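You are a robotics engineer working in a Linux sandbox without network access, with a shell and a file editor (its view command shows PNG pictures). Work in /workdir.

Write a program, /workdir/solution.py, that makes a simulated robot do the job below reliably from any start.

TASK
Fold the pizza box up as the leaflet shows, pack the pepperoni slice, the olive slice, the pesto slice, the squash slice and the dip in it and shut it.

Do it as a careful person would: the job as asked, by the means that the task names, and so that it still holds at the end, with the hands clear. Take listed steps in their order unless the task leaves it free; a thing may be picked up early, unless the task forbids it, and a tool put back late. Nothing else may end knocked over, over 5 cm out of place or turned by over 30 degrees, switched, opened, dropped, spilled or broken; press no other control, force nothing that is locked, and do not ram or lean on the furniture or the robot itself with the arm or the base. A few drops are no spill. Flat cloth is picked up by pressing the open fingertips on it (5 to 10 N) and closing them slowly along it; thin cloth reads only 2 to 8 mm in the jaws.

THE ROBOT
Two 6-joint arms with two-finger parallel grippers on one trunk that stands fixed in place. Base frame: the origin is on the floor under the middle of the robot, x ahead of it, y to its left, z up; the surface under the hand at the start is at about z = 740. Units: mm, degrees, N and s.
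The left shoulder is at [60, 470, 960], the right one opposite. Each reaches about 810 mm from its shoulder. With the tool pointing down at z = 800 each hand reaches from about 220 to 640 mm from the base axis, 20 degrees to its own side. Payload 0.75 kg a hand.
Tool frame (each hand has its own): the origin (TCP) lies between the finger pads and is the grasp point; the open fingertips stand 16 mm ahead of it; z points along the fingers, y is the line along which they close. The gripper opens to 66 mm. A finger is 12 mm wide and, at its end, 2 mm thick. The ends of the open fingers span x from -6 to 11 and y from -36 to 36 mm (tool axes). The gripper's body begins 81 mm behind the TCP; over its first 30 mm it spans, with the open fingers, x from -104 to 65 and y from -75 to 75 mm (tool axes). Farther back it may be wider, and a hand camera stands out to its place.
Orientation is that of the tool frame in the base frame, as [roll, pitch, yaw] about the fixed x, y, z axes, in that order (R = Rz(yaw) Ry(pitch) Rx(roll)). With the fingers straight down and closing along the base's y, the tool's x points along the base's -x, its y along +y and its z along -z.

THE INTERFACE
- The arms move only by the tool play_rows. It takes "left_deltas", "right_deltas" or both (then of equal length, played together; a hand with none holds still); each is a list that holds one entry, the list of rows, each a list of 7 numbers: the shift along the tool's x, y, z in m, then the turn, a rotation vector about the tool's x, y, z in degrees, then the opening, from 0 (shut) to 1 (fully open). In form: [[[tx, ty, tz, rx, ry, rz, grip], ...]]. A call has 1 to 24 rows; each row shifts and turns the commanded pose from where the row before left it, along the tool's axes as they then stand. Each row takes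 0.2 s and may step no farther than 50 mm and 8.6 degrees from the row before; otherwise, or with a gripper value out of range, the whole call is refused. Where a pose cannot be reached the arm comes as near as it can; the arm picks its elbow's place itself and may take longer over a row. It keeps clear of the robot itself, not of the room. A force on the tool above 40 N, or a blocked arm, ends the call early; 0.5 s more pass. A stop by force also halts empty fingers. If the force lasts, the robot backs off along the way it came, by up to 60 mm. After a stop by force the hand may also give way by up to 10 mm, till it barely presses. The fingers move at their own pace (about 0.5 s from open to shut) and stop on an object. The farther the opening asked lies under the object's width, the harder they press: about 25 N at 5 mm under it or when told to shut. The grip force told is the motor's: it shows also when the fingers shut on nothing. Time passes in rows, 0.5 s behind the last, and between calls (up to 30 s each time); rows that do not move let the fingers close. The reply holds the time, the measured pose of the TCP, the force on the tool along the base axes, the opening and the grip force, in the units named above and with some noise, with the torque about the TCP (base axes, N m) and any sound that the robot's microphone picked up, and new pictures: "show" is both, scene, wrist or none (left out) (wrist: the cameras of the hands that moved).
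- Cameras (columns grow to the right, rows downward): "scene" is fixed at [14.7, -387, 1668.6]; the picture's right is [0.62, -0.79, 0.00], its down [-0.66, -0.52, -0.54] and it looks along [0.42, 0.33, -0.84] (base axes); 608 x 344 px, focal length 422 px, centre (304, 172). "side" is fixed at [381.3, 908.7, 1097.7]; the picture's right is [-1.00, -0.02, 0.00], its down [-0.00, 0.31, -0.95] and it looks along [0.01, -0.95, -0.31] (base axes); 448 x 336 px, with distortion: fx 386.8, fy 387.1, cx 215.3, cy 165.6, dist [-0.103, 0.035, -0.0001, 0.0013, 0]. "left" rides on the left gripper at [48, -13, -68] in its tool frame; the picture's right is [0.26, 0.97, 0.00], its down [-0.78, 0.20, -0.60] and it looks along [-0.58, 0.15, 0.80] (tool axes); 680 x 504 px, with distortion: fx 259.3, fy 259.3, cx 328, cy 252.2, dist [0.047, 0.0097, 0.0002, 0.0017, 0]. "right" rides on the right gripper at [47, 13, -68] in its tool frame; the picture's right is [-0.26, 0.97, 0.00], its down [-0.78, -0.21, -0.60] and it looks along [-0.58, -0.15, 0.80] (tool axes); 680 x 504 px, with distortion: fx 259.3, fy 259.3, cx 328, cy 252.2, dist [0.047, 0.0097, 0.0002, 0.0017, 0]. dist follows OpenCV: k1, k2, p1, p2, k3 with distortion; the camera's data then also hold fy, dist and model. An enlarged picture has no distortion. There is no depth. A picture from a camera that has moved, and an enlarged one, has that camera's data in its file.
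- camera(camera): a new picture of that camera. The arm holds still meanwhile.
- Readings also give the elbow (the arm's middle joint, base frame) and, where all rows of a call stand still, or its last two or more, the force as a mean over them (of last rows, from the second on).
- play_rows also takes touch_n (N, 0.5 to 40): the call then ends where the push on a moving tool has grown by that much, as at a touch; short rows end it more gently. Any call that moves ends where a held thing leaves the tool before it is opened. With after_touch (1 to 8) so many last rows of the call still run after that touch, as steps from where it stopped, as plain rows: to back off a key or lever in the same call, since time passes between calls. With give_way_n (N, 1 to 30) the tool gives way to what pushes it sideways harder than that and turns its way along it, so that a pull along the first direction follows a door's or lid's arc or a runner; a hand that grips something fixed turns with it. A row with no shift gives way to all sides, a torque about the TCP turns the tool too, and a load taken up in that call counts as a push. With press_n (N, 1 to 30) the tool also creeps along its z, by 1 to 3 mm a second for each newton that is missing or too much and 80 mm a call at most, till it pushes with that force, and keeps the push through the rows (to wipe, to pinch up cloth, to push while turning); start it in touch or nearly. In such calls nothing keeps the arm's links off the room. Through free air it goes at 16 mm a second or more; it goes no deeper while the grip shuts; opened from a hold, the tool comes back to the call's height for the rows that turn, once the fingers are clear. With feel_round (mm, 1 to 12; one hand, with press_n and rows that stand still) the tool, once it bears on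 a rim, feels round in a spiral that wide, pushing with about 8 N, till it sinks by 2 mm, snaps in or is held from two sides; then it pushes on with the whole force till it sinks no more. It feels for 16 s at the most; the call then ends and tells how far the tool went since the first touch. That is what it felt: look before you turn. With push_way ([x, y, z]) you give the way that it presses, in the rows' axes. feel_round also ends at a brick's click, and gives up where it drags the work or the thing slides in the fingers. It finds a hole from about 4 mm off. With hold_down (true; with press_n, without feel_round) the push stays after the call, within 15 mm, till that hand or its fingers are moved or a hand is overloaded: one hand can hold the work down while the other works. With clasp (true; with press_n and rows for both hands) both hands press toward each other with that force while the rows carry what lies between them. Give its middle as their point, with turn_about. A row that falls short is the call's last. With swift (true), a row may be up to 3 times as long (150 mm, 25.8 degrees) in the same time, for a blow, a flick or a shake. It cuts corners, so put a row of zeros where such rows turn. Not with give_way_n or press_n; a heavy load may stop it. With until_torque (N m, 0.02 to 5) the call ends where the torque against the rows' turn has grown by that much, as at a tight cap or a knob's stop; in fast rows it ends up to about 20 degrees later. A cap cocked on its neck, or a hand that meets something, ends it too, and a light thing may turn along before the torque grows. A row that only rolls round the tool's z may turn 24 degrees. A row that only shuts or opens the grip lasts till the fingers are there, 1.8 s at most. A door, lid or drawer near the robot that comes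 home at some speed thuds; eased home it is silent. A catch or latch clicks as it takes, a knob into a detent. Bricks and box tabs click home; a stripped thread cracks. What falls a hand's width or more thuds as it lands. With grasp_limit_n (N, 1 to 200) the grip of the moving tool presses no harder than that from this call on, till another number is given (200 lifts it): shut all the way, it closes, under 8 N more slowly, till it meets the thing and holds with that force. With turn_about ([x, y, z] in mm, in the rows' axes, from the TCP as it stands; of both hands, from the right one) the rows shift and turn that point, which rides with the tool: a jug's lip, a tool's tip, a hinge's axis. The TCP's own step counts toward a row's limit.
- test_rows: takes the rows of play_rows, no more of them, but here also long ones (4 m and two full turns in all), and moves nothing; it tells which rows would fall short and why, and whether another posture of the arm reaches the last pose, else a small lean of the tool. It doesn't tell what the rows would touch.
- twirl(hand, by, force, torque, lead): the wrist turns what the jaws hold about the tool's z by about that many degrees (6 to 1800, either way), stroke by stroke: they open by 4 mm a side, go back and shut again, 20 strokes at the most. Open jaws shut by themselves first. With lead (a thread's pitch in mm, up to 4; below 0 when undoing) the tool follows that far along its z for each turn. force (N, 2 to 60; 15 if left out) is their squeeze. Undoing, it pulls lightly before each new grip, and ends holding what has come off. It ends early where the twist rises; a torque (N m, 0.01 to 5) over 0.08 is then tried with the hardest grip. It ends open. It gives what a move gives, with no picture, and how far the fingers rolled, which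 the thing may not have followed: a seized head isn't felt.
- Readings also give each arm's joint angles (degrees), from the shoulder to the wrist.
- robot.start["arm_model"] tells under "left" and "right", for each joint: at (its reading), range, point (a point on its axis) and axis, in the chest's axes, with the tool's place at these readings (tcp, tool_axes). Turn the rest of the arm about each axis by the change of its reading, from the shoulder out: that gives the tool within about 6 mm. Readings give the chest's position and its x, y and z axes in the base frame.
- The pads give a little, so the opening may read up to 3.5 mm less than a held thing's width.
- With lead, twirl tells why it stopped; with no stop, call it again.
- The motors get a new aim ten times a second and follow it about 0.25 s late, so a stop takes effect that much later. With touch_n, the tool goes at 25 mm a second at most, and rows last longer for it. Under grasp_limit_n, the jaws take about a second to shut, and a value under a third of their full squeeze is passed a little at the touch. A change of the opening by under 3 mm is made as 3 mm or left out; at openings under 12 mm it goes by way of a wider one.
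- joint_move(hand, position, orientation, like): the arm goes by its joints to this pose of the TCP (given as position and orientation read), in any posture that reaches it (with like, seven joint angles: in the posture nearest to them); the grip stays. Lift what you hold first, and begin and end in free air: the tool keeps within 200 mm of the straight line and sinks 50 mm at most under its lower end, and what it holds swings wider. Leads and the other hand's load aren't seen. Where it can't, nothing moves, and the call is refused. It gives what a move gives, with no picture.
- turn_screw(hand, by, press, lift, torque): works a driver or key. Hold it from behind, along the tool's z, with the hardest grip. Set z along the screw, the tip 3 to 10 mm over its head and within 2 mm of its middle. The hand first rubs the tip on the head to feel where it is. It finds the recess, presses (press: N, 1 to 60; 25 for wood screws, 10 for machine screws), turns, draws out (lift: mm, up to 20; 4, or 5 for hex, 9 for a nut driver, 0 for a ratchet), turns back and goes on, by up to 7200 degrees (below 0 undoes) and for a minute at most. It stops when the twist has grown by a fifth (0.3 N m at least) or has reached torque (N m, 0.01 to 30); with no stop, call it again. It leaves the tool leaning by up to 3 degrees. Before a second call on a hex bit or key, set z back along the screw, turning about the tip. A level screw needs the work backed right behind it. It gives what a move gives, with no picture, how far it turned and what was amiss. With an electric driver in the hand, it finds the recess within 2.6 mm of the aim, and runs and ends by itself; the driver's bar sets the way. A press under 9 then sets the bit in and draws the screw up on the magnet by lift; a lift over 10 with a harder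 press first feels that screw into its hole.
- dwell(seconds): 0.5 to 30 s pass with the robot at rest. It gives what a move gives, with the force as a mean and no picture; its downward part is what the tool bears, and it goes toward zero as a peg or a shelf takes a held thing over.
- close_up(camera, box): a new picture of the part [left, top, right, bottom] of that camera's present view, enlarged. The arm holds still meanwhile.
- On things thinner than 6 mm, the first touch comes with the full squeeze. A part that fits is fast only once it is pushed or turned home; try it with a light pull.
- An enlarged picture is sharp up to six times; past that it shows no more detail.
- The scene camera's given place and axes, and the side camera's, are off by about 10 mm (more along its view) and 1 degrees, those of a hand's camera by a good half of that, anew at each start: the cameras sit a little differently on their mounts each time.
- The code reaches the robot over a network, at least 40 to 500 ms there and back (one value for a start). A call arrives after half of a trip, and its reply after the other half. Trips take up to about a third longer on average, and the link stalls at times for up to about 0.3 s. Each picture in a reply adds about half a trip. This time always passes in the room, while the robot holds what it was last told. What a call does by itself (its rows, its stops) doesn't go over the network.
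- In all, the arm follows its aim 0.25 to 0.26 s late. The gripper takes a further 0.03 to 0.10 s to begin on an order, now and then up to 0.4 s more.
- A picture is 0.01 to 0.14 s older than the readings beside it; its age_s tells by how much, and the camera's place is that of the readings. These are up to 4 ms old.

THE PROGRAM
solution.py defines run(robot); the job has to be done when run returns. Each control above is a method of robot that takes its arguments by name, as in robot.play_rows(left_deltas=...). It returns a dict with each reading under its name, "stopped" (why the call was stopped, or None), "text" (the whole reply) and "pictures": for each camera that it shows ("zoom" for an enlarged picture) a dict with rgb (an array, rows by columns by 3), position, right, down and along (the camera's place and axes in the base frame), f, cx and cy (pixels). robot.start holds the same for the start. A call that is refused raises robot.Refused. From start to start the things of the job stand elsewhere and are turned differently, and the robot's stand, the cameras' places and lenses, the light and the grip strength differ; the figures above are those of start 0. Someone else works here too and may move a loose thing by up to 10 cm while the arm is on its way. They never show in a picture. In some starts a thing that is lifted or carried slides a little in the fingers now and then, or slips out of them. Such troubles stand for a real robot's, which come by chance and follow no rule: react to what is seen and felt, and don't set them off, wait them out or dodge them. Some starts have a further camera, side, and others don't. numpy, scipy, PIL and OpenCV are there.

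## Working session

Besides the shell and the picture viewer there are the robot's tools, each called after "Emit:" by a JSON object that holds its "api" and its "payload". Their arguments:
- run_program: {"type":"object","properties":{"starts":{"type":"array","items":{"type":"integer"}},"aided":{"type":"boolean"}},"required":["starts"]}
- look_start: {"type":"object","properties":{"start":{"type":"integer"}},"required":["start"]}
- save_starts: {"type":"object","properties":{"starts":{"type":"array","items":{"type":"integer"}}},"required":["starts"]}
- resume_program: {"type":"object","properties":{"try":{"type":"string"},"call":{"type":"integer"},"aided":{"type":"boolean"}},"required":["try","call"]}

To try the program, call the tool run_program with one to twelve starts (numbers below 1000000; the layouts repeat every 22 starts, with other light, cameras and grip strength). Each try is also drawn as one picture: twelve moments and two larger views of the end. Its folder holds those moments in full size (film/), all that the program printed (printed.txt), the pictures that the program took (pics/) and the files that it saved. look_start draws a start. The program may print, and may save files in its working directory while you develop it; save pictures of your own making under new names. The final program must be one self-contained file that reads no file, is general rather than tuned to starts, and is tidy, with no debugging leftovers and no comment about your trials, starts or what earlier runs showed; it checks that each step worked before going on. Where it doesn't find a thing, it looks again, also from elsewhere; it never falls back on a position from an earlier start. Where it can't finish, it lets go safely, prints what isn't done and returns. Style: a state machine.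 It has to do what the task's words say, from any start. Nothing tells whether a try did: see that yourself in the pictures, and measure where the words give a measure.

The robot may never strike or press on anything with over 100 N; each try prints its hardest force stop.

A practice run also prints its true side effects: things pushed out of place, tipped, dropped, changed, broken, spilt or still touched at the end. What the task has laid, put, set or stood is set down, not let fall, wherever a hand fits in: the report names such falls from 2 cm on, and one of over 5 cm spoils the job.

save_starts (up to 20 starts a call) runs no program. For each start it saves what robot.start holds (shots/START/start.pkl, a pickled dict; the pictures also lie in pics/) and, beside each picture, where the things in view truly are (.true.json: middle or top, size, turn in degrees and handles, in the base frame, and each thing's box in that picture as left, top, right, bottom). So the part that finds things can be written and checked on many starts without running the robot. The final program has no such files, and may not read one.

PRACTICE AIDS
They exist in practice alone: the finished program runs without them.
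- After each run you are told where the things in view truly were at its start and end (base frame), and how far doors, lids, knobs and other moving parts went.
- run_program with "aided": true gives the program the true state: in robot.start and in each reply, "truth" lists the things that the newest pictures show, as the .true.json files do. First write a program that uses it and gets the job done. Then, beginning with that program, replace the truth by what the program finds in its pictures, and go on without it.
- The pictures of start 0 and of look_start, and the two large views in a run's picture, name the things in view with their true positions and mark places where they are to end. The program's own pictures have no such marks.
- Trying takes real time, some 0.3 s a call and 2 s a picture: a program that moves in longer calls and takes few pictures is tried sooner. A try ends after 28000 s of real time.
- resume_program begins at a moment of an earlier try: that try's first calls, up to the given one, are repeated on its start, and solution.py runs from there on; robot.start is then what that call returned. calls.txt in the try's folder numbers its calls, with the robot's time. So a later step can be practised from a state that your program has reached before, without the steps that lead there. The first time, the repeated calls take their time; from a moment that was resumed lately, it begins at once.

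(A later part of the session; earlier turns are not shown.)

View /workdir/runs/070_start201/film.png

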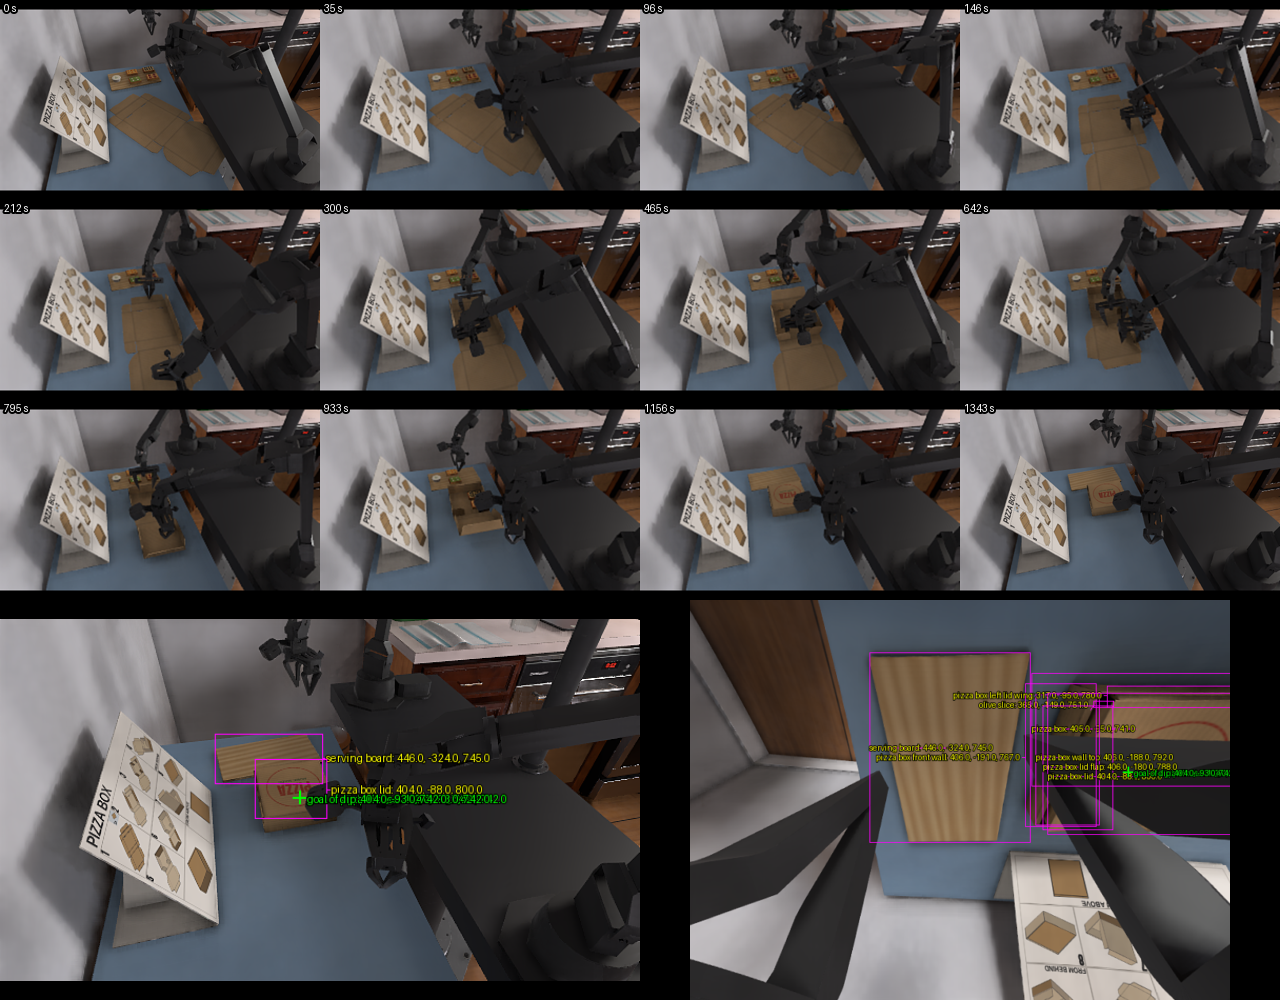

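```bash
cd /workdir; cp solution.py dev/final_70.py; ls runs/070_start201 runs/070_start201/film; ls runs/070_start201/pics | tail -30; tail -75 runs/070_start201/calls.txt | cut -c1-200; cat dev/build.py; cat dev/x_dev.py
```

```text
runs/070_start201:
calls.txt
film
film.png
pics
printed.txt
solution.py

runs/070_start201/film:
00_0s.png
01_35s.png
02_96s.png
03_146s.png
04_212s.png
05_300s.png
06_465s.png
07_642s.png
08_795s.png
09_933s.png
10_1156s.png
11_1343s.png
546_left.json
546_left.png
549_right.json
549_right.png
572_left.json
572_left.png
580_left.json
580_left.png
583_left.json
583_left.png
590_left.json
590_left.png
597_left.json
597_left.png
600_left.json
600_left.png
608_left.json
608_left.png
615_left.json
615_left.png
618_left.json
618_left.png
626_left.json
626_left.png
633_left.json
633_left.png
636_left.json
636_left.png
643_left.json
643_left.png
516 1148.6 s play_rows
517 1148.9 s camera
518 1152.4 s play_rows
519 1156.3 s play_rows
520 1157.3 s joint_move
521 1158.3 s joint_move
522 1159.9 s play_rows
523 1163.3 s play_rows
524 1163.6 s camera
525 1167.1 s play_rows
526 1171.1 s play_rows
527 1171.4 s camera
528 1174.7 s play_rows
529 1176.9 s play_rows
530 1181.6 s play_rows
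531 1185.2 s play_rows
532 1191.0 s dwell
533 1194.0 s play_rows
534 1194.3 s camera
535 1197.8 s play_rows
536 1201.7 s play_rows
537 1202.7 s joint_move
538 1203.7 s joint_move
539 1205.3 s play_rows
540 1208.8 s play_rows
541 1209.0 s camera
542 1212.6 s play_rows
543 1216.7 s play_rows
544 1217.0 s camera
545 1220.2 s play_rows
546 1222.5 s play_rows
547 1227.2 s play_rows
548 1230.7 s play_rows
549 1236.4 s dwell
550 1239.5 s play_rows
551 1239.7 s camera
552 1243.3 s play_rows
553 1247.2 s play_rows
554 1248.2 s joint_move
555 1249.2 s joint_move
556 1250.8 s play_rows
557 1254.2 s play_rows
558 1254.5 s camera
559 1258.1 s play_rows
560 1262.3 s play_rows
561 1262.7 s camera
562 1266.2 s play_rows
563 1268.4 s play_rows
564 1273.0 s play_rows
565 1276.6 s play_rows
566 1282.4 s dwell
567 1285.4 s play_rows
568 1285.7 s camera
569 1289.2 s play_rows
570 1293.1 s play_rows
571 1294.1 s joint_move
572 1295.1 s joint_move
573 1296.8 s play_rows
574 1300.2 s play_rows
575 1300.5 s camera
576 1304.0 s play_rows
577 1308.5 s play_rows
578 1308.8 s camera
579 1312.1 s play_rows
580 1314.3 s play_rows
581 1318.9 s play_rows
582 1322.6 s play_rows
583 1328.4 s dwell
584 1331.5 s play_rows
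585 1331.7 s camera
586 1335.3 s play_rows
587 1339.2 s play_rows
588 1340.2 s joint_move
589 1341.2 s joint_move
590 1342.8 s play_rows
# usage: build.py [run[:start]/call] [from=state] [until=state] [tries=n] [extra=file]
import sys,glob,os,base64
o=dict(a.split('=') for a in sys.argv[1:] if '=' in a); ck=''
for a in sys.argv[1:]:
    if '=' not in a:
        r,c=a.split('/'); r,*st=r.split(':'); f=glob.glob(f'/workdir/runs/{int(r):03d}_*'+(f'start{st[0]}' if st else '')+f'/ck{int(c):03d}.pkl')[0]; ck=base64.b64encode(open(f,'rb').read()).decode(); print(f)
s=''.join(open(f'/workdir/src/{n}').read() for n in sorted(os.listdir('/workdir/src')) if n.endswith('.py') and n[0]<'z')
s+=open('/workdir/dev/x_dev.py').read()+f"\nCKPT={ck!r}; FROM={o.get('from')!r}; UNTIL={o.get('until')!r}; TRIES={o.get('tries',2)}\n"
if 'extra' in o: s+=open('/workdir/dev/'+o['extra']).read()
compile(s,'s','exec'); open('/workdir/solution.py','w').write(s)
import pickle, io, base64, zlib, time, traceback
np.set_printoptions(precision=1,suppress=True,linewidth=200)
TRUTH={}; DEV={'n':0,'t':0,'k':0}
LOGF=open('log.txt','w')
def LOG(*a): print('[%d]'%DEV['n'],*a,file=LOGF,flush=True)
def short(n): return n.replace('pizza box ','').replace('left','near').replace('right','far').replace('lid wing','wing')
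def abbr(n): return {'far wing':'fg','near wing':'ng'}.get(n) or abbr0(n)
def abbr0(n): return ''.join(w[0] for w in n.split()) if ' ' in n else n
def tang(fresh=True): return ' '.join('%s=%.4g'%(abbr(n),t['now']) for n,t in TRUTH.items() if abs(t.get('now',0))>.6 and (not fresh or t['_n']==DEV['tn']))
def tbox():
    t=TRUTH.get('pizza box'); return (t['centre'][:2],t['yaw'],t['tilt']) if t else None
class Spy:
    def __init__(s,r): s.r=r; s.start=r.start; s.Refused=r.Refused; s.note(r.start)
    def note(s,r):
        if r.get('truth'): DEV['tn']=DEV['n']
        for t in r.get('truth',[]): TRUTH[short(t['name'])]=dict(t,_n=DEV['n'])
        DEV.update({h:np.array(r[h+'_ft_force']).round() for h in('left','right') if h+'_ft_force' in r})
        DEV['t']=r.get('time_s',DEV['t']); DEV.setdefault('tn',0)
    def __getattr__(s,k):
        def f(**kw):
            r=getattr(s.r,k)(**kw); DEV['n']+=1; s.note(r)
            x=[l for l in r['text'].split('\n') if l and not l.startswith(('stops so far','time_s','left_','right_','chest','left joints','right joints'))]
            if k=='play_rows' and x: LOG('  TEXT',x,[(r[h+'_position'],r[h+'_ft_force'],r[h+'_gripper_width']) for h in('left','right') if h+'_deltas' in kw])
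            return r
        return f
def NOTE(tag,arm,st=None):
    if st is None: LOG(' ',tag,arm.tip(),'miss',arm.tip()-arm.goal.tip,'gap',arm.gap,arm.squeeze,'F',DEV[arm.name],'|',tang()); return
    LOG(' ',tag,'o',st.tip(arm,1),'i',st.tip(arm,-1),'miss',st.frame.axes.T@(arm.tip()-arm.goal.tip),'gap',arm.gap,arm.squeeze,'F',DEV[arm.name],'|',tang())
def SEEN(job,arm,p,fit):
    DEV['k']+=1
    img=np.ascontiguousarray(p.rgb.clip(0,255).astype(np.uint8))
    pickle.dump((p.frame.axes,p.frame.origin,arm.mount.axes,arm.mount.origin,arm.gap,job.place.axes,job.place.origin,job.angles,{k:dict(v) for k,v in TRUTH.items()}),open('v%03d.pkl'%DEV['n'],'wb'))
    if fit:
        pts=p.frame.inverse(fit.seen(rim_points(fit.angles)))
        for (x,y),z in zip(p.project(pts),pts[:,2]):
            if z>15 and abs(x)<2000 and abs(y)<2000: cv2.circle(img,(int(round(x)),int(round(y))),1,(0,255,0),-1)
        LOG(' see',arm.name[0],len(fit.agree),len(fit.expected),fit.place.origin[:2],'%.1f'%fit.place.yaw,' '.join('%s=%.0f'%(abbr(n),a) for n,a in fit.angles.items()),'| T',tbox(),tang())
    cv2.imwrite('v%03d.jpg'%DEV['n'],img[...,::-1])
def dump_pic(p): return dict(p.__dict__,rgb=p.rgb.round().astype(np.uint8),frame=(p.frame.axes,p.frame.origin))
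def FOUND(name,misfit,place,p):
    t=TRUTH.get(name,{}); LOG(' food',name,'%.2f'%misfit,place.origin,'%.0f'%place.yaw,'| T',t.get('centre'),t.get('yaw'),t.get('tilt'))
    pickle.dump((name,dump_pic(p),(place.axes,place.origin),t),open('f%03d%s.pkl'%(DEV['n'],name[:3]),'wb'))
class P(pickle.Pickler):
    def persistent_id(s,o):
        if isinstance(o,Spy): return 'robot'
        if isinstance(o,type) and globals().get(o.__name__) is o and o.__module__==Frame.__module__: return o.__name__
def TRACE(e): LOG('  TROUBLE',[(f.name,f.lineno) for f in traceback.extract_tb(e.__traceback__)][1:-1],repr(e)[:110])
def full(k): return [n for n in STATES if n.endswith(k) or n.endswith(k+' in')][0] if k else None
def run(robot):
    spy=Spy(robot); names=list(STATES); tries=0
    if CKPT and robot.start['time_s']>1:
        class U(pickle.Unpickler):
            def persistent_load(s,k): return spy if k=='robot' else globals()[k]
        job,state,DEV['n'],T,*more=U(io.BytesIO(base64.b64decode(CKPT))).load(); TRUTH.update(T); i=names.index(full(FROM or state)); tries=more[0] if more else 0
        for a in (job.left,job.right): a.__dict__.setdefault('given_mount',a.mount)
        job.rig.__dict__.setdefault('gains',dict(left=1,right=1,scene=1))
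        job.__dict__.setdefault('set_down',set())
        globals().get('PATCH',lambda j:0)(job)
    else: job=Job(spy); i=0
    while i<len(names):
        n=names[i]; P(open('ck%03d.pkl'%DEV['n'],'wb')).dump((job,n,DEV['n'],TRUTH,tries)); LOG('STATE',n,'t=%.0f'%DEV['t'])
        try: ok=attempt(job,n,tries>0)
        except Exception as e: LOG([(f.name,f.lineno) for f in traceback.extract_tb(e.__traceback__)],repr(e)[:200]); print('EXC',n,repr(e)[:200]); break
        LOG('END',n,ok,tang(False) if any(k in n for k in('inner wall','back wall','shut')) else '',tbox())
        if ok:
            i+=1; tries=0
            if n==full(UNTIL): break
        else:
            tries+=1
            if tries>=TRIES: print('FAILED',n); break
    P(open('ck%03d.pkl'%DEV['n'],'wb')).dump((job,names[min(i,len(names)-1)],DEV['n'],TRUTH,tries))
    print('calls',DEV['n'],tang(False))
```

```bash
cd /workdir
cat dev/mont.py; ls runs/070_start204/pics | grep png | tail -30 | tr '\n' ' '; cd dev; python3 build.py tries=5; python3 - <<'E'
from PIL import Image
d='/workdir/runs/070_start201/pics/'
fs=['546_left','549_right','572_left','580_left','583_left','643_left']
im=Image.new('RGB',(680*3,504*2))
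for i,f in enumerate(fs): im.paste(Image.open(d+f+'.png'),(680*(i%3),504*(i//3)))
im.save('/tmp/m.png')
E
```

```text
import sys,glob
from PIL import Image, ImageDraw
# usage: mont.py run cols width idx...
run=glob.glob(f'/workdir/runs/{int(sys.argv[1]):03d}_*')[0]; cols=int(sys.argv[2]); w=int(sys.argv[3])
fs=[]
for a in sys.argv[4:]:
    if '-' in a:
        x,y=a.split('-'); 
        for i in range(int(x),int(y)+1): fs+=sorted(glob.glob(f'{run}/pics/{i:03d}_*.png'))
    elif a.isdigit(): fs+=sorted(glob.glob(f'{run}/pics/{int(a):03d}_*.png'))
    else: fs+=sorted(glob.glob(f'{run}/{a}'))
ims=[Image.open(f).convert('RGB') for f in fs]
ims=[im.resize((w,int(im.height*w/im.width)),Image.LANCZOS) for im in ims]
h=max(im.height for im in ims); rows=(len(ims)+cols-1)//cols
W=Image.new('RGB',(cols*w,rows*h))
for i,(im,f) in enumerate(zip(ims,fs)):
    ImageDraw.Draw(im).text((3,3),f.split('/')[-1][:-4],fill=(255,255,0)); W.paste(im,((i%cols)*w,(i//cols)*h))
W.save('/tmp/m.png'); print(W.size,len(ims))
216_left.png 221_right.png 235_right.png 245_right.png 253_left.png 258_right.png 277_left.png 293_left.png 304_left.png 309_right.png 328_left.png 365_left.png 372_left.png 376_left.png 382_left.png 392_left.png 397_right.png 416_left.png 422_left.png 433_left.png 438_right.png 456_left.png 493_left.png 500_left.png 503_left.png 510_left.png 519_left.png 524_right.png 543_left.png 578_left.png 
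```

View /tmp/m.png

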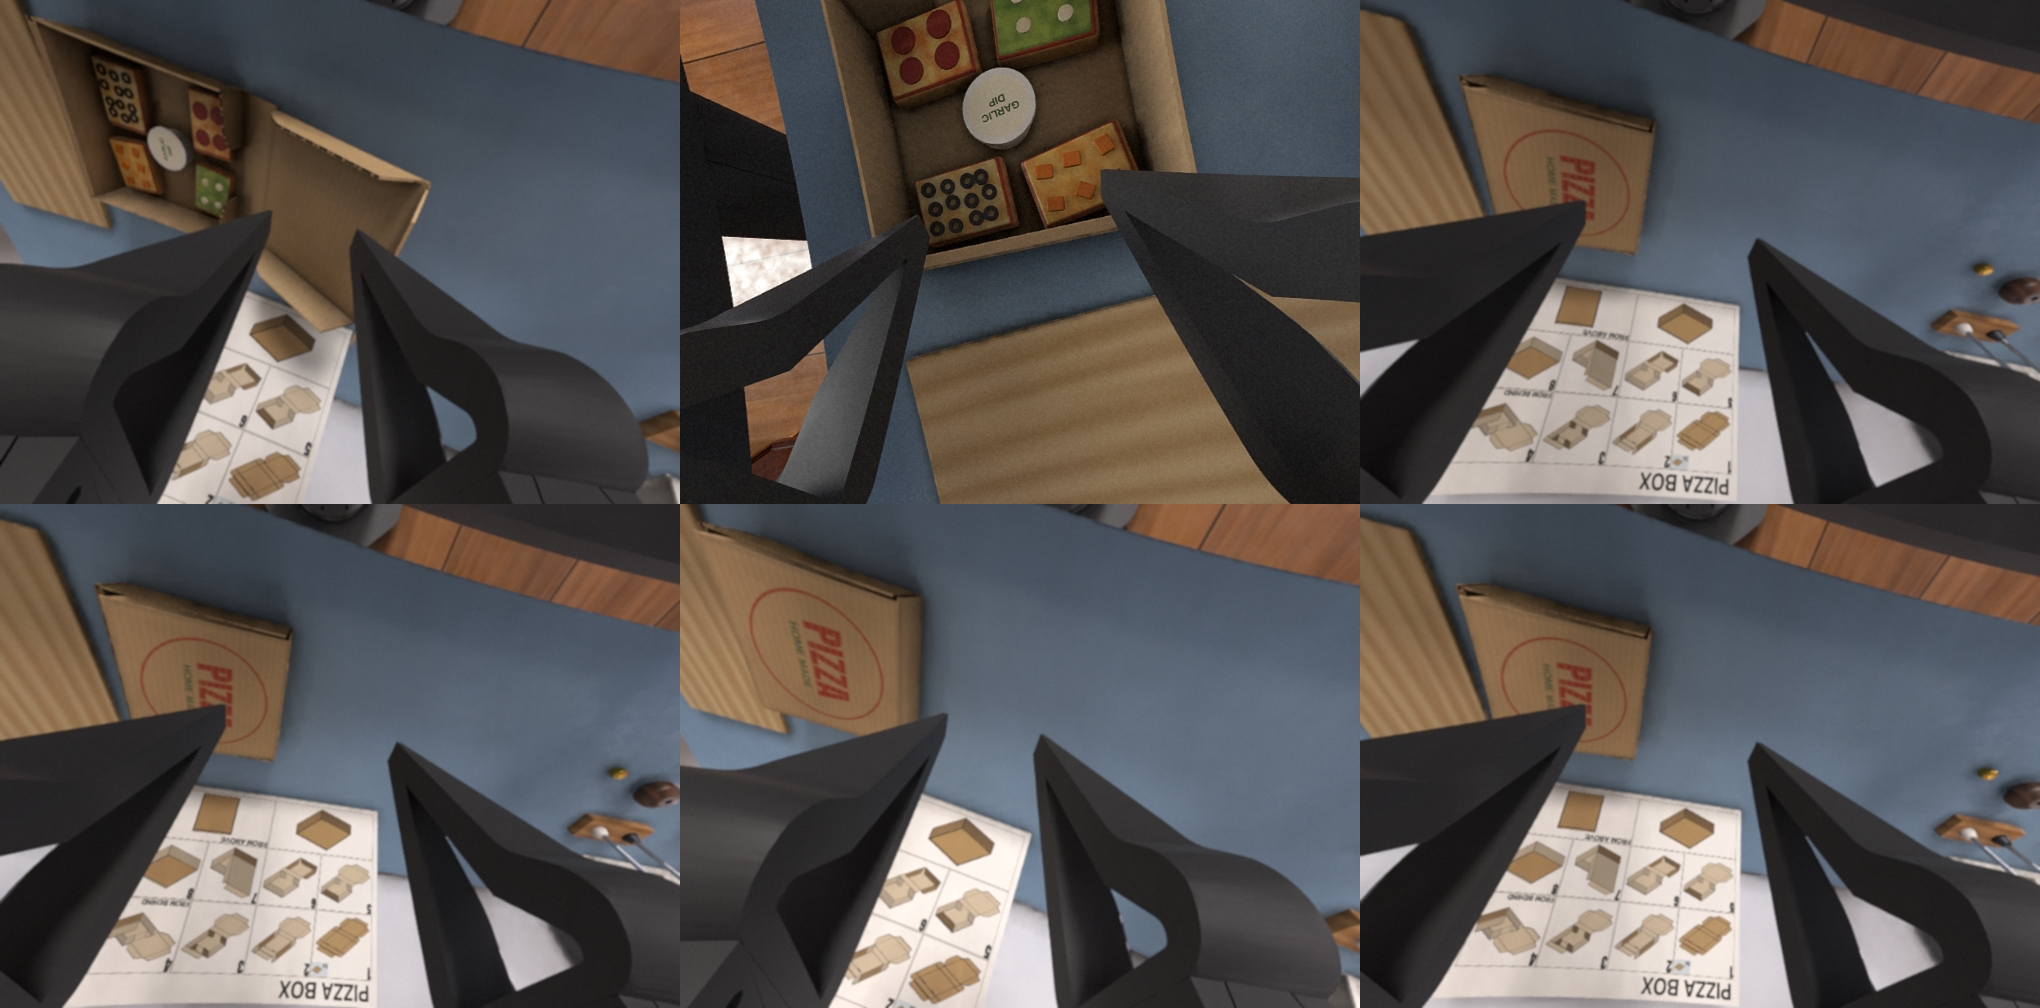

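Emit:
{"api": "run_program", "payload": {"starts": [201,204], "aided": true}}

```text
start 201: the program ran to its end; ended at 1173 s after 521 calls; force stops 0; side effects: none; picture: runs/071_start201/film.png
truly, at the start (base frame, mm): pizza box middle [412.0, 37.0, 741.0], turned 38.0 degrees; pepperoni slice middle [337.0, -290.0, 759.0], turned -86.0 degrees; pizza box inside top [411.0, 38.0, 742.0], turned 38.0 degrees; olive slice middle [347.0, -379.0, 759.0], turned -85.0 degrees; pesto slice middle [445.0, -279.0, 759.0], turned -81.0 degrees; squash slice middle [454.0, -368.0, 759.0], turned -85.0 degrees; dip middle [551.0, -313.0, 760.0], turned -84.0 degrees; pizza box left side middle [321.0, -36.0, 741.0], turned to 0.0 degrees (shut 90.0, open 0.0); pizza box left back ear middle [246.0, 59.0, 741.0], turned to 0.0 degrees (shut 90.0, open 0.0); pizza box left front ear middle [397.0, -131.0, 741.0], turned to -0.0 degrees (shut 90.0, open 0.0); pizza box back wall middle [337.0, 132.0, 741.0], turned to -0.0 degrees (shut 90.0, open 0.0); pizza box front wall middle [487.0, -58.0, 741.0], turned to -0.0 degrees (shut 90.0, open 0.0); pizza box left lid wing middle [178.0, 159.0, 741.0], turned to 0.0 degrees (shut 90.0, open 0.0); serving board middle [446.0, -324.0, 745.0], turned -84.0 degrees; pizza box wall top middle [505.0, -80.0, 741.0], turned to -0.0 degrees (shut 90.0, open 0.0); pizza box inner wall middle [522.0, -102.0, 741.0], turned to -0.0 degrees (shut 90.0, open 0.0)
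truly, at the end (base frame, mm): pizza box middle [401.0, -87.0, 741.0], turned 1.0 degrees; pepperoni slice middle [359.0, -27.0, 751.0], turned -92.0 degrees; pizza box inside top [401.0, -85.0, 742.0], turned 1.0 degrees; olive slice middle [361.0, -143.0, 751.0], turned -86.0 degrees; pesto slice middle [438.0, -27.0, 751.0], turned -91.0 degrees; squash slice middle [443.0, -137.0, 751.0], turned -84.0 degrees; dip middle [401.0, -80.0, 753.0], turned -172.0 degrees; pizza box wall top middle [403.0, -180.0, 792.0], turned to 92.1 degrees (shut 90.0, open 0.0); serving board middle [446.0, -324.0, 745.0], turned -84.0 degrees; pizza box left front ear middle [341.0, -181.0, 767.0], turned to 89.6 degrees (shut 90.0, open 0.0); pizza box front wall middle [403.0, -182.0, 767.0], turned to 89.5 degrees (shut 90.0, open 0.0); pizza box lid flap middle [403.0, -172.0, 771.0], turned to 87.5 degrees (shut 90.0, open 0.0); pizza box inner wall middle [403.0, -176.0, 767.0], turned to 87.1 degrees (shut 90.0, open 0.0); pizza box right front ear middle [465.0, -178.0, 767.0], turned to 89.6 degrees (shut 90.0, open 0.0); pizza box left lid wing middle [313.0, -86.0, 772.0], turned to 89.9 degrees (shut 90.0, open 0.0); pizza box lid middle [400.0, -80.0, 792.0], turned to 92.2 degrees (shut 90.0, open 0.0)
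truly, parts that move: pizza box left side turns from 90 (shut) to 0 (open) degrees: 0 at the start, 0 to 138.8 on the way, 89.4 at the end; pizza box left back ear turns from 90 (shut) to 0 (open) degrees: 0 at the start, -6 to 168.9 on the way, 89.5 at the end; pizza box left front ear turns from 90 (shut) to 0 (open) degrees: -0 at the start, -6 to 167 on the way, 89.6 at the end; pizza box back wall turns from 90 (shut) to 0 (open) degrees: -0 at the start, -1.2 to 87.5 on the way, 87.5 at the end; pizza box front wall turns from 90 (shut) to 0 (open) degrees: -0 at the start, -0.1 to 90.7 on the way, 89.5 at the end; pizza box left lid wing turns from 90 (shut) to 0 (open) degrees: 0 at the start, 0 to 172 on the way, 89.9 at the end; pizza box wall top turns from 90 (shut) to 0 (open) degrees: -0 at the start, -0.2 to 92.1 on the way, 92.1 at the end; pizza box inner wall turns from 90 (shut) to 0 (open) degrees: -0 at the start, -0 to 109.5 on the way, 87.1 at the end
calls 521 ns=89.4 nbe=89.5 nfe=89.6 bw=87.5 fw=89.5 ng=89.9 wt=92.1 iw=87.1 lid=92.2 fbe=89.4 fg=90.7 fs=89.5 lf=87.5 ffe=89.6

start 204: the program ran to its end; ended at 1084 s after 514 calls; force stops 0; side effects: none; picture: runs/071_start204/film.png
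truly, at the start (base frame, mm): pizza box middle [366.0, 38.0, 741.0], turned 2.0 degrees; pepperoni slice middle [312.0, -312.0, 759.0], turned -89.0 degrees; pizza box inside top [366.0, 39.0, 742.0], turned 2.0 degrees; olive slice middle [317.0, -402.0, 759.0], turned -88.0 degrees; pesto slice middle [419.0, -306.0, 759.0], turned -84.0 degrees; squash slice middle [425.0, -396.0, 759.0], turned -88.0 degrees; dip middle [524.0, -345.0, 760.0], turned -87.0 degrees; pizza box left front ear middle [254.0, -88.0, 741.0], turned to -0.0 degrees (shut 90.0, open 0.0); pizza box left side middle [249.0, 34.0, 741.0], turned to 0.0 degrees (shut 90.0, open 0.0); pizza box front wall middle [370.0, -83.0, 741.0], turned to -0.0 degrees (shut 90.0, open 0.0); pizza box wall top middle [371.0, -111.0, 741.0], turned to -0.0 degrees (shut 90.0, open 0.0); pizza box inner wall middle [372.0, -139.0, 741.0], turned to 0.0 degrees (shut 90.0, open 0.0); serving board middle [419.0, -351.0, 745.0], turned -87.0 degrees; pizza box left back ear middle [246.0, 154.0, 741.0], turned to 0.0 degrees (shut 90.0, open 0.0); pizza box right front ear middle [486.0, -80.0, 741.0], turned to -0.0 degrees (shut 90.0, open 0.0); pizza box right side middle [482.0, 42.0, 741.0], turned to 0.0 degrees (shut 90.0, open 0.0)
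truly, at the end (base frame, mm): pizza box middle [405.0, -73.0, 741.0], turned 4.0 degrees; pepperoni slice middle [356.0, -16.0, 751.0], turned -86.0 degrees; pizza box inside top [405.0, -71.0, 742.0], turned 4.0 degrees; olive slice middle [365.0, -130.0, 751.0], turned -83.0 degrees; pesto slice middle [445.0, -11.0, 751.0], turned -92.0 degrees; squash slice middle [447.0, -122.0, 751.0], turned -82.0 degrees; dip middle [405.0, -70.0, 753.0], turned -173.0 degrees; serving board middle [419.0, -351.0, 745.0], turned -87.0 degrees; pizza box wall top middle [411.0, -166.0, 792.0], turned to 88.3 degrees (shut 90.0, open 0.0); pizza box left front ear middle [349.0, -170.0, 767.0], turned to 89.6 degrees (shut 90.0, open 0.0); pizza box front wall middle [411.0, -169.0, 767.0], turned to 89.4 degrees (shut 90.0, open 0.0); pizza box inner wall middle [411.0, -162.0, 767.0], turned to 90.9 degrees (shut 90.0, open 0.0); pizza box lid flap middle [410.0, -158.0, 764.0], turned to 85.6 degrees (shut 90.0, open 0.0); pizza box right front ear middle [473.0, -161.0, 767.0], turned to 89.6 degrees (shut 90.0, open 0.0); pizza box left side middle [313.0, -79.0, 767.0], turned to 89.5 degrees (shut 90.0, open 0.0); pizza box left lid wing middle [317.0, -76.0, 768.0], turned to 89.5 degrees (shut 90.0, open 0.0)
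truly, parts that move: pizza box left front ear turns from 90 (shut) to 0 (open) degrees: -0 at the start, -6.1 to 170.2 on the way, 89.6 at the end; pizza box left side turns from 90 (shut) to 0 (open) degrees: 0 at the start, 0 to 138.8 on the way, 89.5 at the end; pizza box front wall turns from 90 (shut) to 0 (open) degrees: -0 at the start, -0.1 to 90.6 on the way, 89.4 at the end; pizza box wall top turns from 90 (shut) to 0 (open) degrees: -0 at the start, -0.1 to 91.9 on the way, 88.3 at the end; pizza box inner wall turns from 90 (shut) to 0 (open) degrees: 0 at the start, 0 to 109.1 on the way, 90.9 at the end; pizza box left back ear turns from 90 (shut) to 0 (open) degrees: 0 at the start, -6 to 167.3 on the way, 89.7 at the end; pizza box right front ear turns from 90 (shut) to 0 (open) degrees: -0 at the start, -1 to 166.9 on the way, 89.6 at the end; pizza box right side turns from 90 (shut) to 0 (open) degrees: 0 at the start, 0 to 136 on the way, 89.5 at the end
calls 514 nfe=89.6 ns=89.5 fw=89.4 wt=88.3 iw=90.9 nbe=89.7 ffe=89.6 fs=89.5 bw=87.8 fbe=88.4 lid=94.2 ng=89.5 fg=90.1 lf=85.6
```

```bash
cd /workdir; python3 - <<'E'
from PIL import Image, ImageDraw
d='/workdir/runs/070_start204/pics/'
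fs=['245_right','258_right','277_left','293_left','304_left','309_right','328_left','365_left','372_left']
im=Image.new('RGB',(680*3,504*3))
for i,f in enumerate(fs):
    a=Image.open(d+f+'.png').convert('RGB'); ImageDraw.Draw(a).text((3,3),f,fill=(255,255,0)); im.paste(a,(680*(i%3),504*(i//3)))
im.resize((1700,1260)).save('/tmp/m.png')
E
```

```text
(no output)
```

View /tmp/m.png

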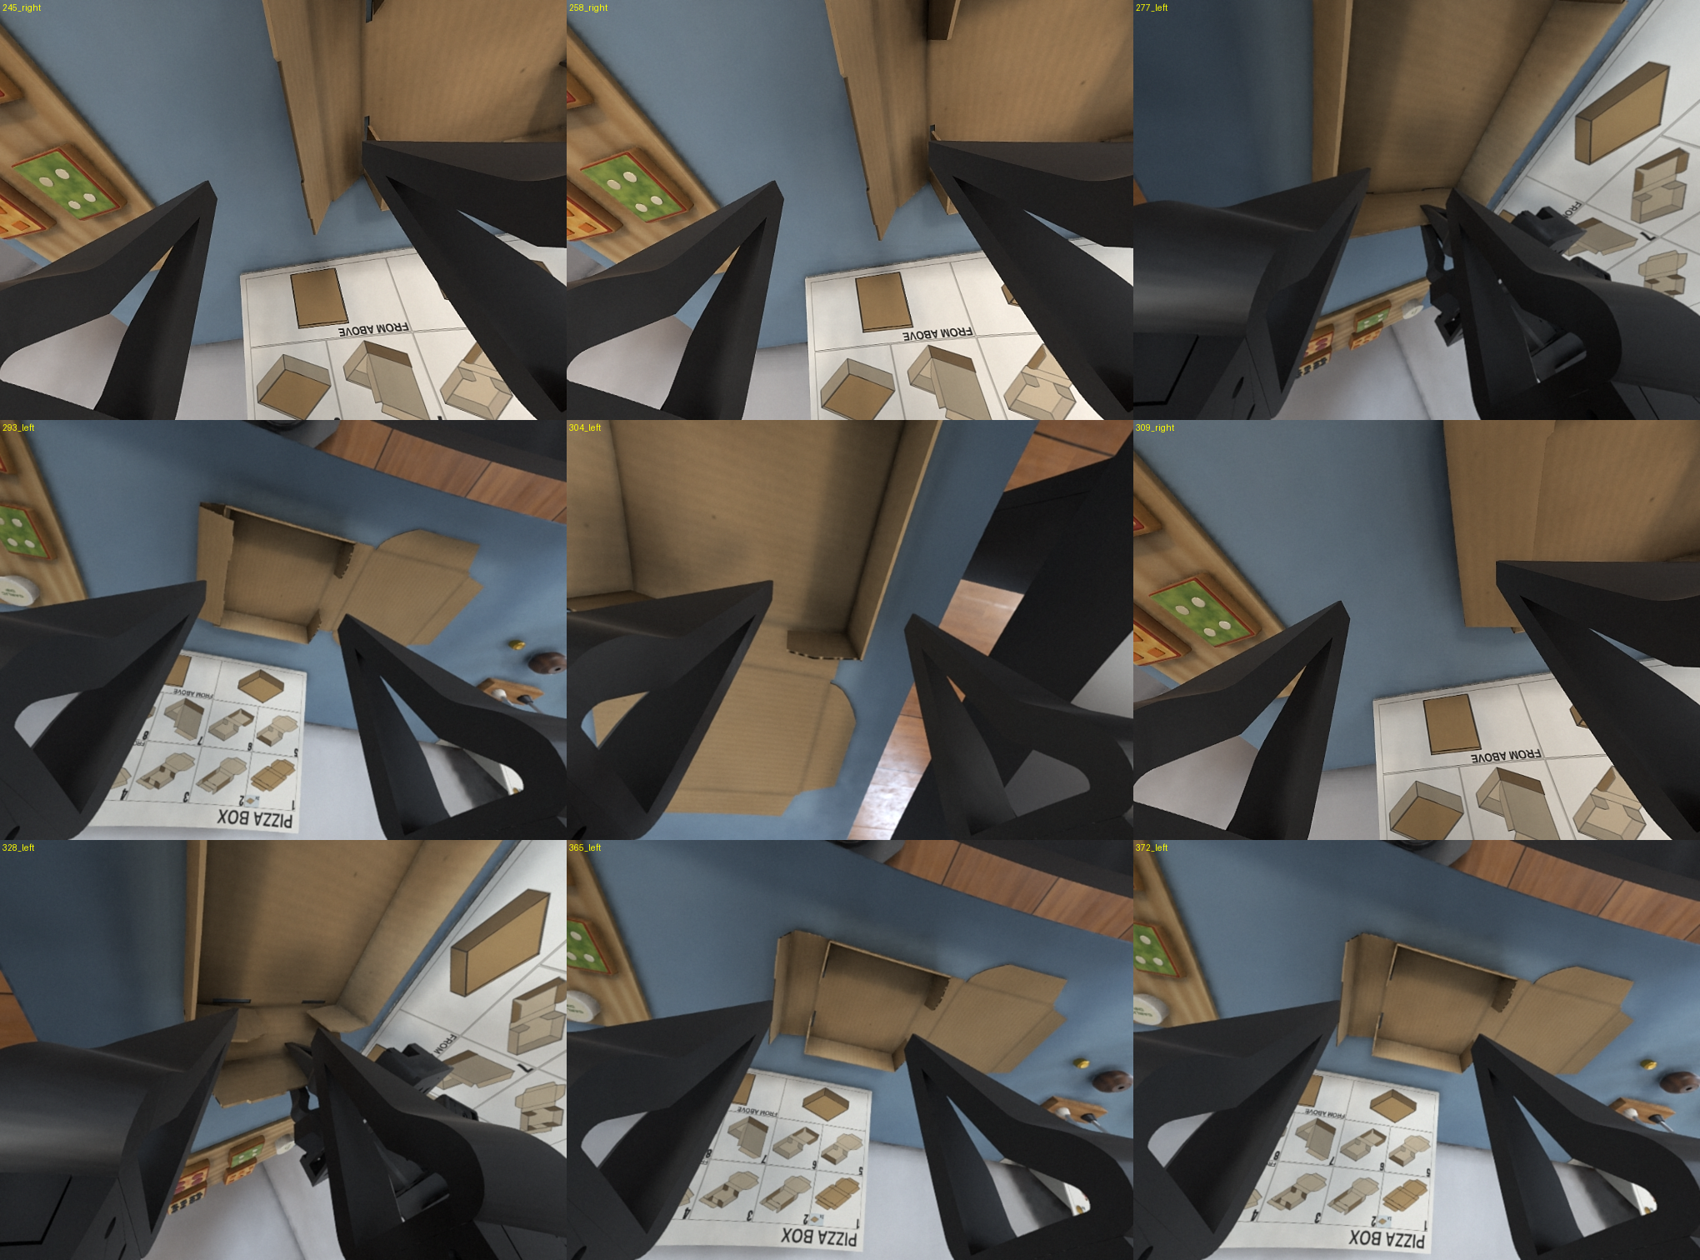

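```bash
cd /workdir; head -3 runs/070_start204/calls.txt; awk '$1>=215 && $1<=345 {printf "%s:%s:%s ", $1,$2,substr($4,1,3)}' runs/070_start204/calls.txt; echo; grep -n -A32 "STATE tuck" runs/071_start204/log.txt | cut -c1-330; grep -n "NOTE\|LOG" src/*.py | cut -c1-170
```

```text
1 0.2 s camera
2 1.5 s joint_move
3 2.8 s joint_move
215:490.9:pla 216:492.6:pla 217:494.1:pla 218:494.3:cam 219:496.6:pla 220:498.2:pla 221:500.8:pla 222:501.9:pla 223:502.8:pla 224:503.7:pla 225:504.6:pla 226:505.4:pla 227:506.6:pla 228:507.9:pla 229:508.8:pla 230:509.7:pla 231:512.2:pla 232:515.2:pla 233:520.7:pla 234:521.8:pla 235:523.7:pla 236:523.9:cam 237:526.3:pla 238:527.4:pla 239:528.5:pla 240:529.6:pla 241:532.5:pla 242:534.4:pla 243:535.9:pla 244:537.8:pla 245:539.8:pla 246:543.5:pla 247:544.5:joi 248:545.4:joi 249:548.9:pla 250:552.2:pla 251:552.4:cam 252:555.8:pla 253:561.5:pla 254:564.0:pla 255:568.3:pla 256:570.0:pla 257:572.0:pla 258:575.7:pla 259:577.8:pla 260:579.5:pla 261:579.7:cam 262:581.5:pla 263:584.5:pla 264:586.2:pla 265:587.8:pla 266:588.0:cam 267:589.8:pla 268:591.5:pla 269:593.1:pla 270:594.2:pla 271:595.1:pla 272:596.0:pla 273:596.9:pla 274:597.8:pla 275:599.2:pla 276:600.1:pla 277:601.0:pla 278:602.1:pla 279:604.7:pla 280:607.2:pla 281:612.8:pla 282:616.7:pla 283:618.6:pla 284:618.8:cam 285:621.5:pla 286:622.6:pla 287:623.6:pla 288:624.8:pla 289:627.7:pla 290:630.1:pla 291:631.8:pla 292:633.8:pla 293:636.1:pla 294:638.4:pla 295:639.7:pla 296:640.8:pla 297:641.9:pla 298:643.0:pla 299:646.0:pla 300:647.9:pla 301:649.6:pla 302:651.5:pla 303:653.8:pla 304:655.9:pla 305:657.3:pla 306:658.4:pla 307:659.5:pla 308:660.6:pla 309:663.5:pla 310:665.5:pla 311:667.2:pla 312:669.0:pla 313:671.4:pla 314:673.7:pla 315:675.2:pla 316:677.0:pla 317:680.1:pla 318:685.0:pla 319:685.2:cam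 320:688.6:pla 321:692.4:pla 322:693.3:joi 323:694.2:joi 324:695.7:pla 325:699.0:pla 326:699.2:cam 327:702.6:pla 328:708.3:pla 329:708.5:cam 330:714.3:pla 331:716.4:pla 332:719.7:pla 333:721.5:pla 334:726.4:pla 335:726.6:cam 336:728.6:pla 337:731.1:pla 338:735.4:pla 339:737.1:pla 340:739.1:pla 341:742.8:pla 342:744.9:pla 343:746.6:pla 344:746.8:cam 345:748.6:pla 
81:[187] STATE tuck the inner wall in t=430
82-[189]   square o [-1.1  0.7 29.6] i [-61.5   0.4  29.4] miss [ 0.2  0.6 -0.5] gap 60.4 1.6 F [20. 18. -8.] | ns=70.8 fw=42.5 wt=1.3 iw=13.3 nbe=81.4 ffe=88.6 fs=91.7 fbe=80.9
83-[194]  see l 113 144 [392.5  72.2] 1.5 ns=72 nfe=92 nbe=101 fs=76 ffe=88 fbe=100 iw=14 wt=0 fw=43 | T ([398.0, 72.0], 2.0, 0) nfe=91.1 ns=70.8 fw=42.4 wt=1.3 iw=13.3 nbe=81.4 ffe=88.1 fbe=80.9
84-[197]   brace o [-1.4  0.   7.3] i [-50.8   0.3   1.3] miss [ 0.6  0.2 -0. ] gap 49.8 7.7 F [-2.  2. 28.] | nfe=91 ns=91.7 fw=41.8 wt=1.2 iw=13.3 nbe=81.4 ffe=88 fbe=80.9
85-[199]  see r 68 69 [397.1  70.3] 2.0 ns=91 nfe=92 nbe=101 fs=78 ffe=88 fbe=100 iw=14 wt=-0 fw=42 | T ([400.0, 74.0], 2.0, 0) nfe=91 ns=91.7 fw=41.8 wt=1.2 iw=13.3 nbe=81.4 ffe=88 fbe=80.9
86-[211]   wrap o [13.5  3.3 27.7] i [-7.8  3.6 29.3] miss [4.8 3.5 1.1] gap 21.4 3.6 F [-10.  -6.   2.] | nfe=89.6 ns=91.5 fw=89.1 wt=77.3 iw=93.2 nbe=81.4 ffe=89.6 fs=88.4
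87-[212]   home o [ 3.7  2.4 29.5] i [-6.9  2.5 29.5] miss [1.3 2.5 3.5] gap 10.6 18.4 F [-15. -18.   6.] | nfe=90 ns=91.5 fw=90.5 wt=74 iw=96.7 nbe=81.4 ffe=91.4 fs=88.4
88-[217]  see l 82 98 [396.8  71.5] 0.9 ns=91 nfe=92 nbe=101 fs=89 ffe=88 fbe=100 iw=108 wt=72 fw=91 | T ([401.0, 74.0], 2.0, 0) nfe=89.6 ns=88.5 fw=90 wt=71.1 iw=109.1 nbe=81.4 ffe=89.6 fs=88.5
89-[222]   press [328.6 -19.6 794.8] miss [-1.7  1.1 -1.3] gap 0.0 0.1 F [ 2. -6. 32.] | nfe=89.6 ns=88.5 fw=90 wt=71.6 iw=108.6 nbe=81.4 ffe=89.6 fs=88.5 fbe=80.9
90-[223]   eased o [ 1.1  5.1 29.4] i [-6.7  5.1 28.5] miss [0.1 5.1 3. ] gap 7.9 21.4 F [-13. -18.   2.] | nfe=90 ns=89 fw=90.5 wt=82.2 iw=98.3 nbe=81.4 ffe=90 fs=89 fbe=80.9
91-[224]   TEXT ['heard: click, click'] [([415.8, -9.4, 783.5], [-14.9, -21.0, 1.6], 9.9)]
92-[224]   eased o [ 1.9  1.3 27.1] i [-7.9  1.3 25.9] miss [-0.1  1.3  0.5] gap 9.9 0.4 F [-15. -21.   2.] | nfe=90 ns=89.2 fw=90.5 wt=89.6 iw=89.8 nbe=81.4 ffe=90 fs=89.2 fbe=80.9
93-[225]   eased o [ 1.6  0.2 26.2] i [-8.3  0.2 26.2] miss [-0.5  0.2  0.2] gap 9.9 0.1 F [16. 21. -5.] | nfe=90.1 ns=89.4 fw=90.5 wt=91.4 iw=87.8 nbe=81.4 ffe=90.1 fs=89.4 fbe=80.9
94-[232]  see l 384 393 [398.  73.] 1.1 ns=91 nfe=92 nbe=101 fs=88 ffe=87 fbe=99 iw=79 wt=7 fw=89 | T ([401.0, 74.0], 2.0, 0) ns=89.4 nbe=81.4 fbe=80.9
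95-[232] END tuck the inner wall in True nfe=89.6 ns=89.4 fw=89.4 wt=91.6 iw=87.6 nbe=81.4 ffe=89.6 fs=89.4 fbe=80.9 ([401.0, 74.0], 2.0, 0)
96-[232] STATE fold the near wing t=517
97-[234]  see l 145 151 [396.4  72.6] 1.2 ns=90 nfe=90 nbe=101 fs=90 ffe=90 fbe=99 iw=90 wt=90 fw=90 | T ([401.0, 74.0], 2.0, 0) ns=89.4 fw=89.4 wt=91.6 iw=87.6 nbe=81.4 ffe=89.6 fs=89.4 fbe=80.9
98-[237]   slid [405.3 182.6 744. ] miss [-6.7 -7.4 -0.4] gap 2.3 0.1 F [-10.   8.  13.] | nfe=89.6 ns=89.4 fw=89.5 wt=91.8 iw=87.4 ffe=89.6 fs=89.4 lid=1.4
99-[237]   slid [ 412.7 -115.2  744.6] miss [ 0.7 -5.2  0.2] gap 4.0 0.1 F [ 7. 10.  6.] | nfe=89.6 ns=89.4 fw=89.5 wt=91.8 iw=87.4 ffe=89.6 fs=89.4 lid=1.4
100-[240]  see l 143 150 [411.9 -74.1] 2.3 ns=90 nfe=90 nbe=101 fs=90 ffe=90 fbe=99 iw=90 wt=90 fw=90 | T ([418.0, -72.0], 3.0, 0) nfe=89.6 ns=89.4 fw=89.5 wt=91.8 iw=87.4 nbe=81.4 fs=89.4 bw=-1.1 fbe=80.9
101-[243]  see l 189 208 [412.6 -75.1] 2.1 ns=90 nfe=90 nbe=101 fs=90 ffe=90 fbe=98 iw=90 wt=90 fw=90 ng=-0 | T ([418.0, -72.0], 3.0, 0) wt=91.8 nbe=81.4 bw=-1.1 fbe=80.9 lid=0.9
102-[245]   scan o [42.4 -0.2  1.3] i [-7.8  0.   0.8] miss [ 1.8 -0.1 -0.3] gap 50.2 8.0 F [-11.  11.  24.] | nfe=89.6 wt=91.8 nbe=81.4 bw=-1.1 lid=0.9 ng=3.4
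103-[246]   pinch10 o [42.6 -0.3  0.3] i [-7.6 -0.   1. ] miss [ 0.2 -0.2 -0.2] gap 50.2 8.7 F [ 8. -9.  8.] | nfe=89.6 wt=91.8 nbe=81.4 bw=-1.1 lid=0.9 ng=1.7
104-[248]   scan o [38.7  0.7  0.8] i [-9.2  1.1  0.7] miss [-0.7  0.9 -0.6] gap 47.9 8.9 F [-8.  9. 21.] | nfe=89.6 wt=91.8 nbe=81.4 bw=-0.8 ng=3
105-[249]   pinch10 o [29.3  1.  24.9] i [-9.4  1.2  0.9] miss [-0.7  1.1 -0.9] gap 45.5 8.3 F [-14.  10.  27.] | wt=91.8 nbe=81.4 bw=-0.8 fbe=80.9 ng=39.1
106-[253]  see l 189 209 [416. -77.] 1.6 ns=90 nfe=90 nbe=101 fs=90 ffe=90 fbe=98 iw=90 wt=90 fw=90 ng=12 | T ([421.0, -74.0], 2.0, 0) wt=91.8 nbe=81.4 fbe=80.9 ng=15.1
107-[257]  see l 123 197 [415.9 -77.4] 1.7 ns=90 nfe=90 nbe=102 fs=90 ffe=90 fbe=98 iw=90 wt=90 fw=90 ng=19 | T ([421.0, -75.0], 2.0, 0) ns=89.4 nbe=81.4 fs=89.4 fbe=80.9 ng=15.1
108-[260]   over 173 o [-29.6   3.3   4.9] i [-92.9   3.1  22.4] miss [-2.5  3.2  2. ] gap 65.7 0.0 F [-8.  7. 14.] | ns=89.4 nbe=81.4 fs=89.4 fbe=80.9 ng=172
109-[263]  see l 137 195 [413.3 -81.2] 0.1 ns=90 nfe=90 nbe=102 fs=90 ffe=90 fbe=98 iw=90 wt=90 fw=90 ng=91 | T ([419.0, -78.0], 1.0, 0) ns=89.4 nbe=81.4 fs=89.4 fbe=80.9 ng=90
110-[265] END fold the near wing True  ([419.0, -77.0], 0.0, 0)
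111-[265] STATE fold the far wing t=598
112-[268]  see l 140 150 [412.9 -78.3] 0.0 ns=90 nfe=90 nbe=102 fs=90 ffe=90 fbe=98 iw=90 wt=90 fw=90 ng=91 | T ([419.0, -77.0], 0.0, 0) nfe=89.6 ns=89.4 fw=89.5 wt=91.8 iw=87.4 nbe=81.4 fs=89.4 fbe=80.9
113-[271]   slid [394.8 190.  744.1] miss [-3.2  0.  -0.3] gap 1.7 0.1 F [10. -6.  4.] | nfe=89.6 ns=89.4 fw=89.5 wt=91.9 iw=87.3 ffe=89.6 ng=89.9
src/f_fold.py:58:    NOTE("slid", rig.left); NOTE("slid", rig.right)
src/f_fold.py:84:        NOTE("scan", arm, stance)
src/f_fold.py:93:            NOTE("pinch%d" % squeeze, arm, stance)
src/f_fold.py:126:    NOTE("over %.0f" % reached, arm, stance)
src/f_fold.py:146:    NOTE("ear1", arm, stance)
src/f_fold.py:162:    NOTE("ear2", arm, stance)
src/f_fold.py:164:    NOTE("ear", arm, stance)
src/f_fold.py:174:    NOTE("wedge", arm, stance)
src/f_fold.py:181:    NOTE("front", arm, stance)
src/f_fold.py:193:    NOTE("brace", arm, stance)
src/f_fold.py:224:    NOTE("wrap", arm, stance)
src/f_fold.py:226:    NOTE("home", arm, stance)
src/f_fold.py:238:    NOTE("square", arm, stance)
src/f_fold.py:254:    NOTE("gripped", arm, stance)
src/f_fold.py:257:    NOTE("lifted", arm, stance)
src/f_fold.py:273:    NOTE("under", arm, stance)
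src/f_fold.py:276:    NOTE("upright", arm, stance)
src/g_food.py:99:    NOTE("set", arm)
src/g_food.py:110:    NOTE("parted", arm)
src/h_job.py:87:            LOG("board", score, board.origin, board.yaw)
src/h_job.py:142:        FOUND(name, misfit, place, picture); NOTE("close", arm)
src/h_job.py:210:        LOG(list(good.values()), self.left.offsets, self.right.offsets)
src/h_job.py:341:            NOTE("press", left)
src/h_job.py:344:                NOTE("eased", right, front)
src/h_job.py:394:        NOTE("gripped", arm)
src/h_job.py:422:        NOTE("carried", arm)
src/h_job.py:446:                LOG("edges", [inner_edge(name) for name in pair])
src/h_job.py:467:        NOTE("low", left, stance)
src/h_job.py:471:            NOTE("home", left, stance); LOG(tbox())
src/h_job.py:477:        LOG("lid height", self.lid_height())
src/h_job.py:488:        NOTE("anchor", right); LOG(tbox())
src/h_job.py:491:        NOTE("lid", left, stance); LOG(tbox())
src/h_job.py:497:            NOTE("tuck l %.1f %.1f" % (behind, v), left, stance)
```

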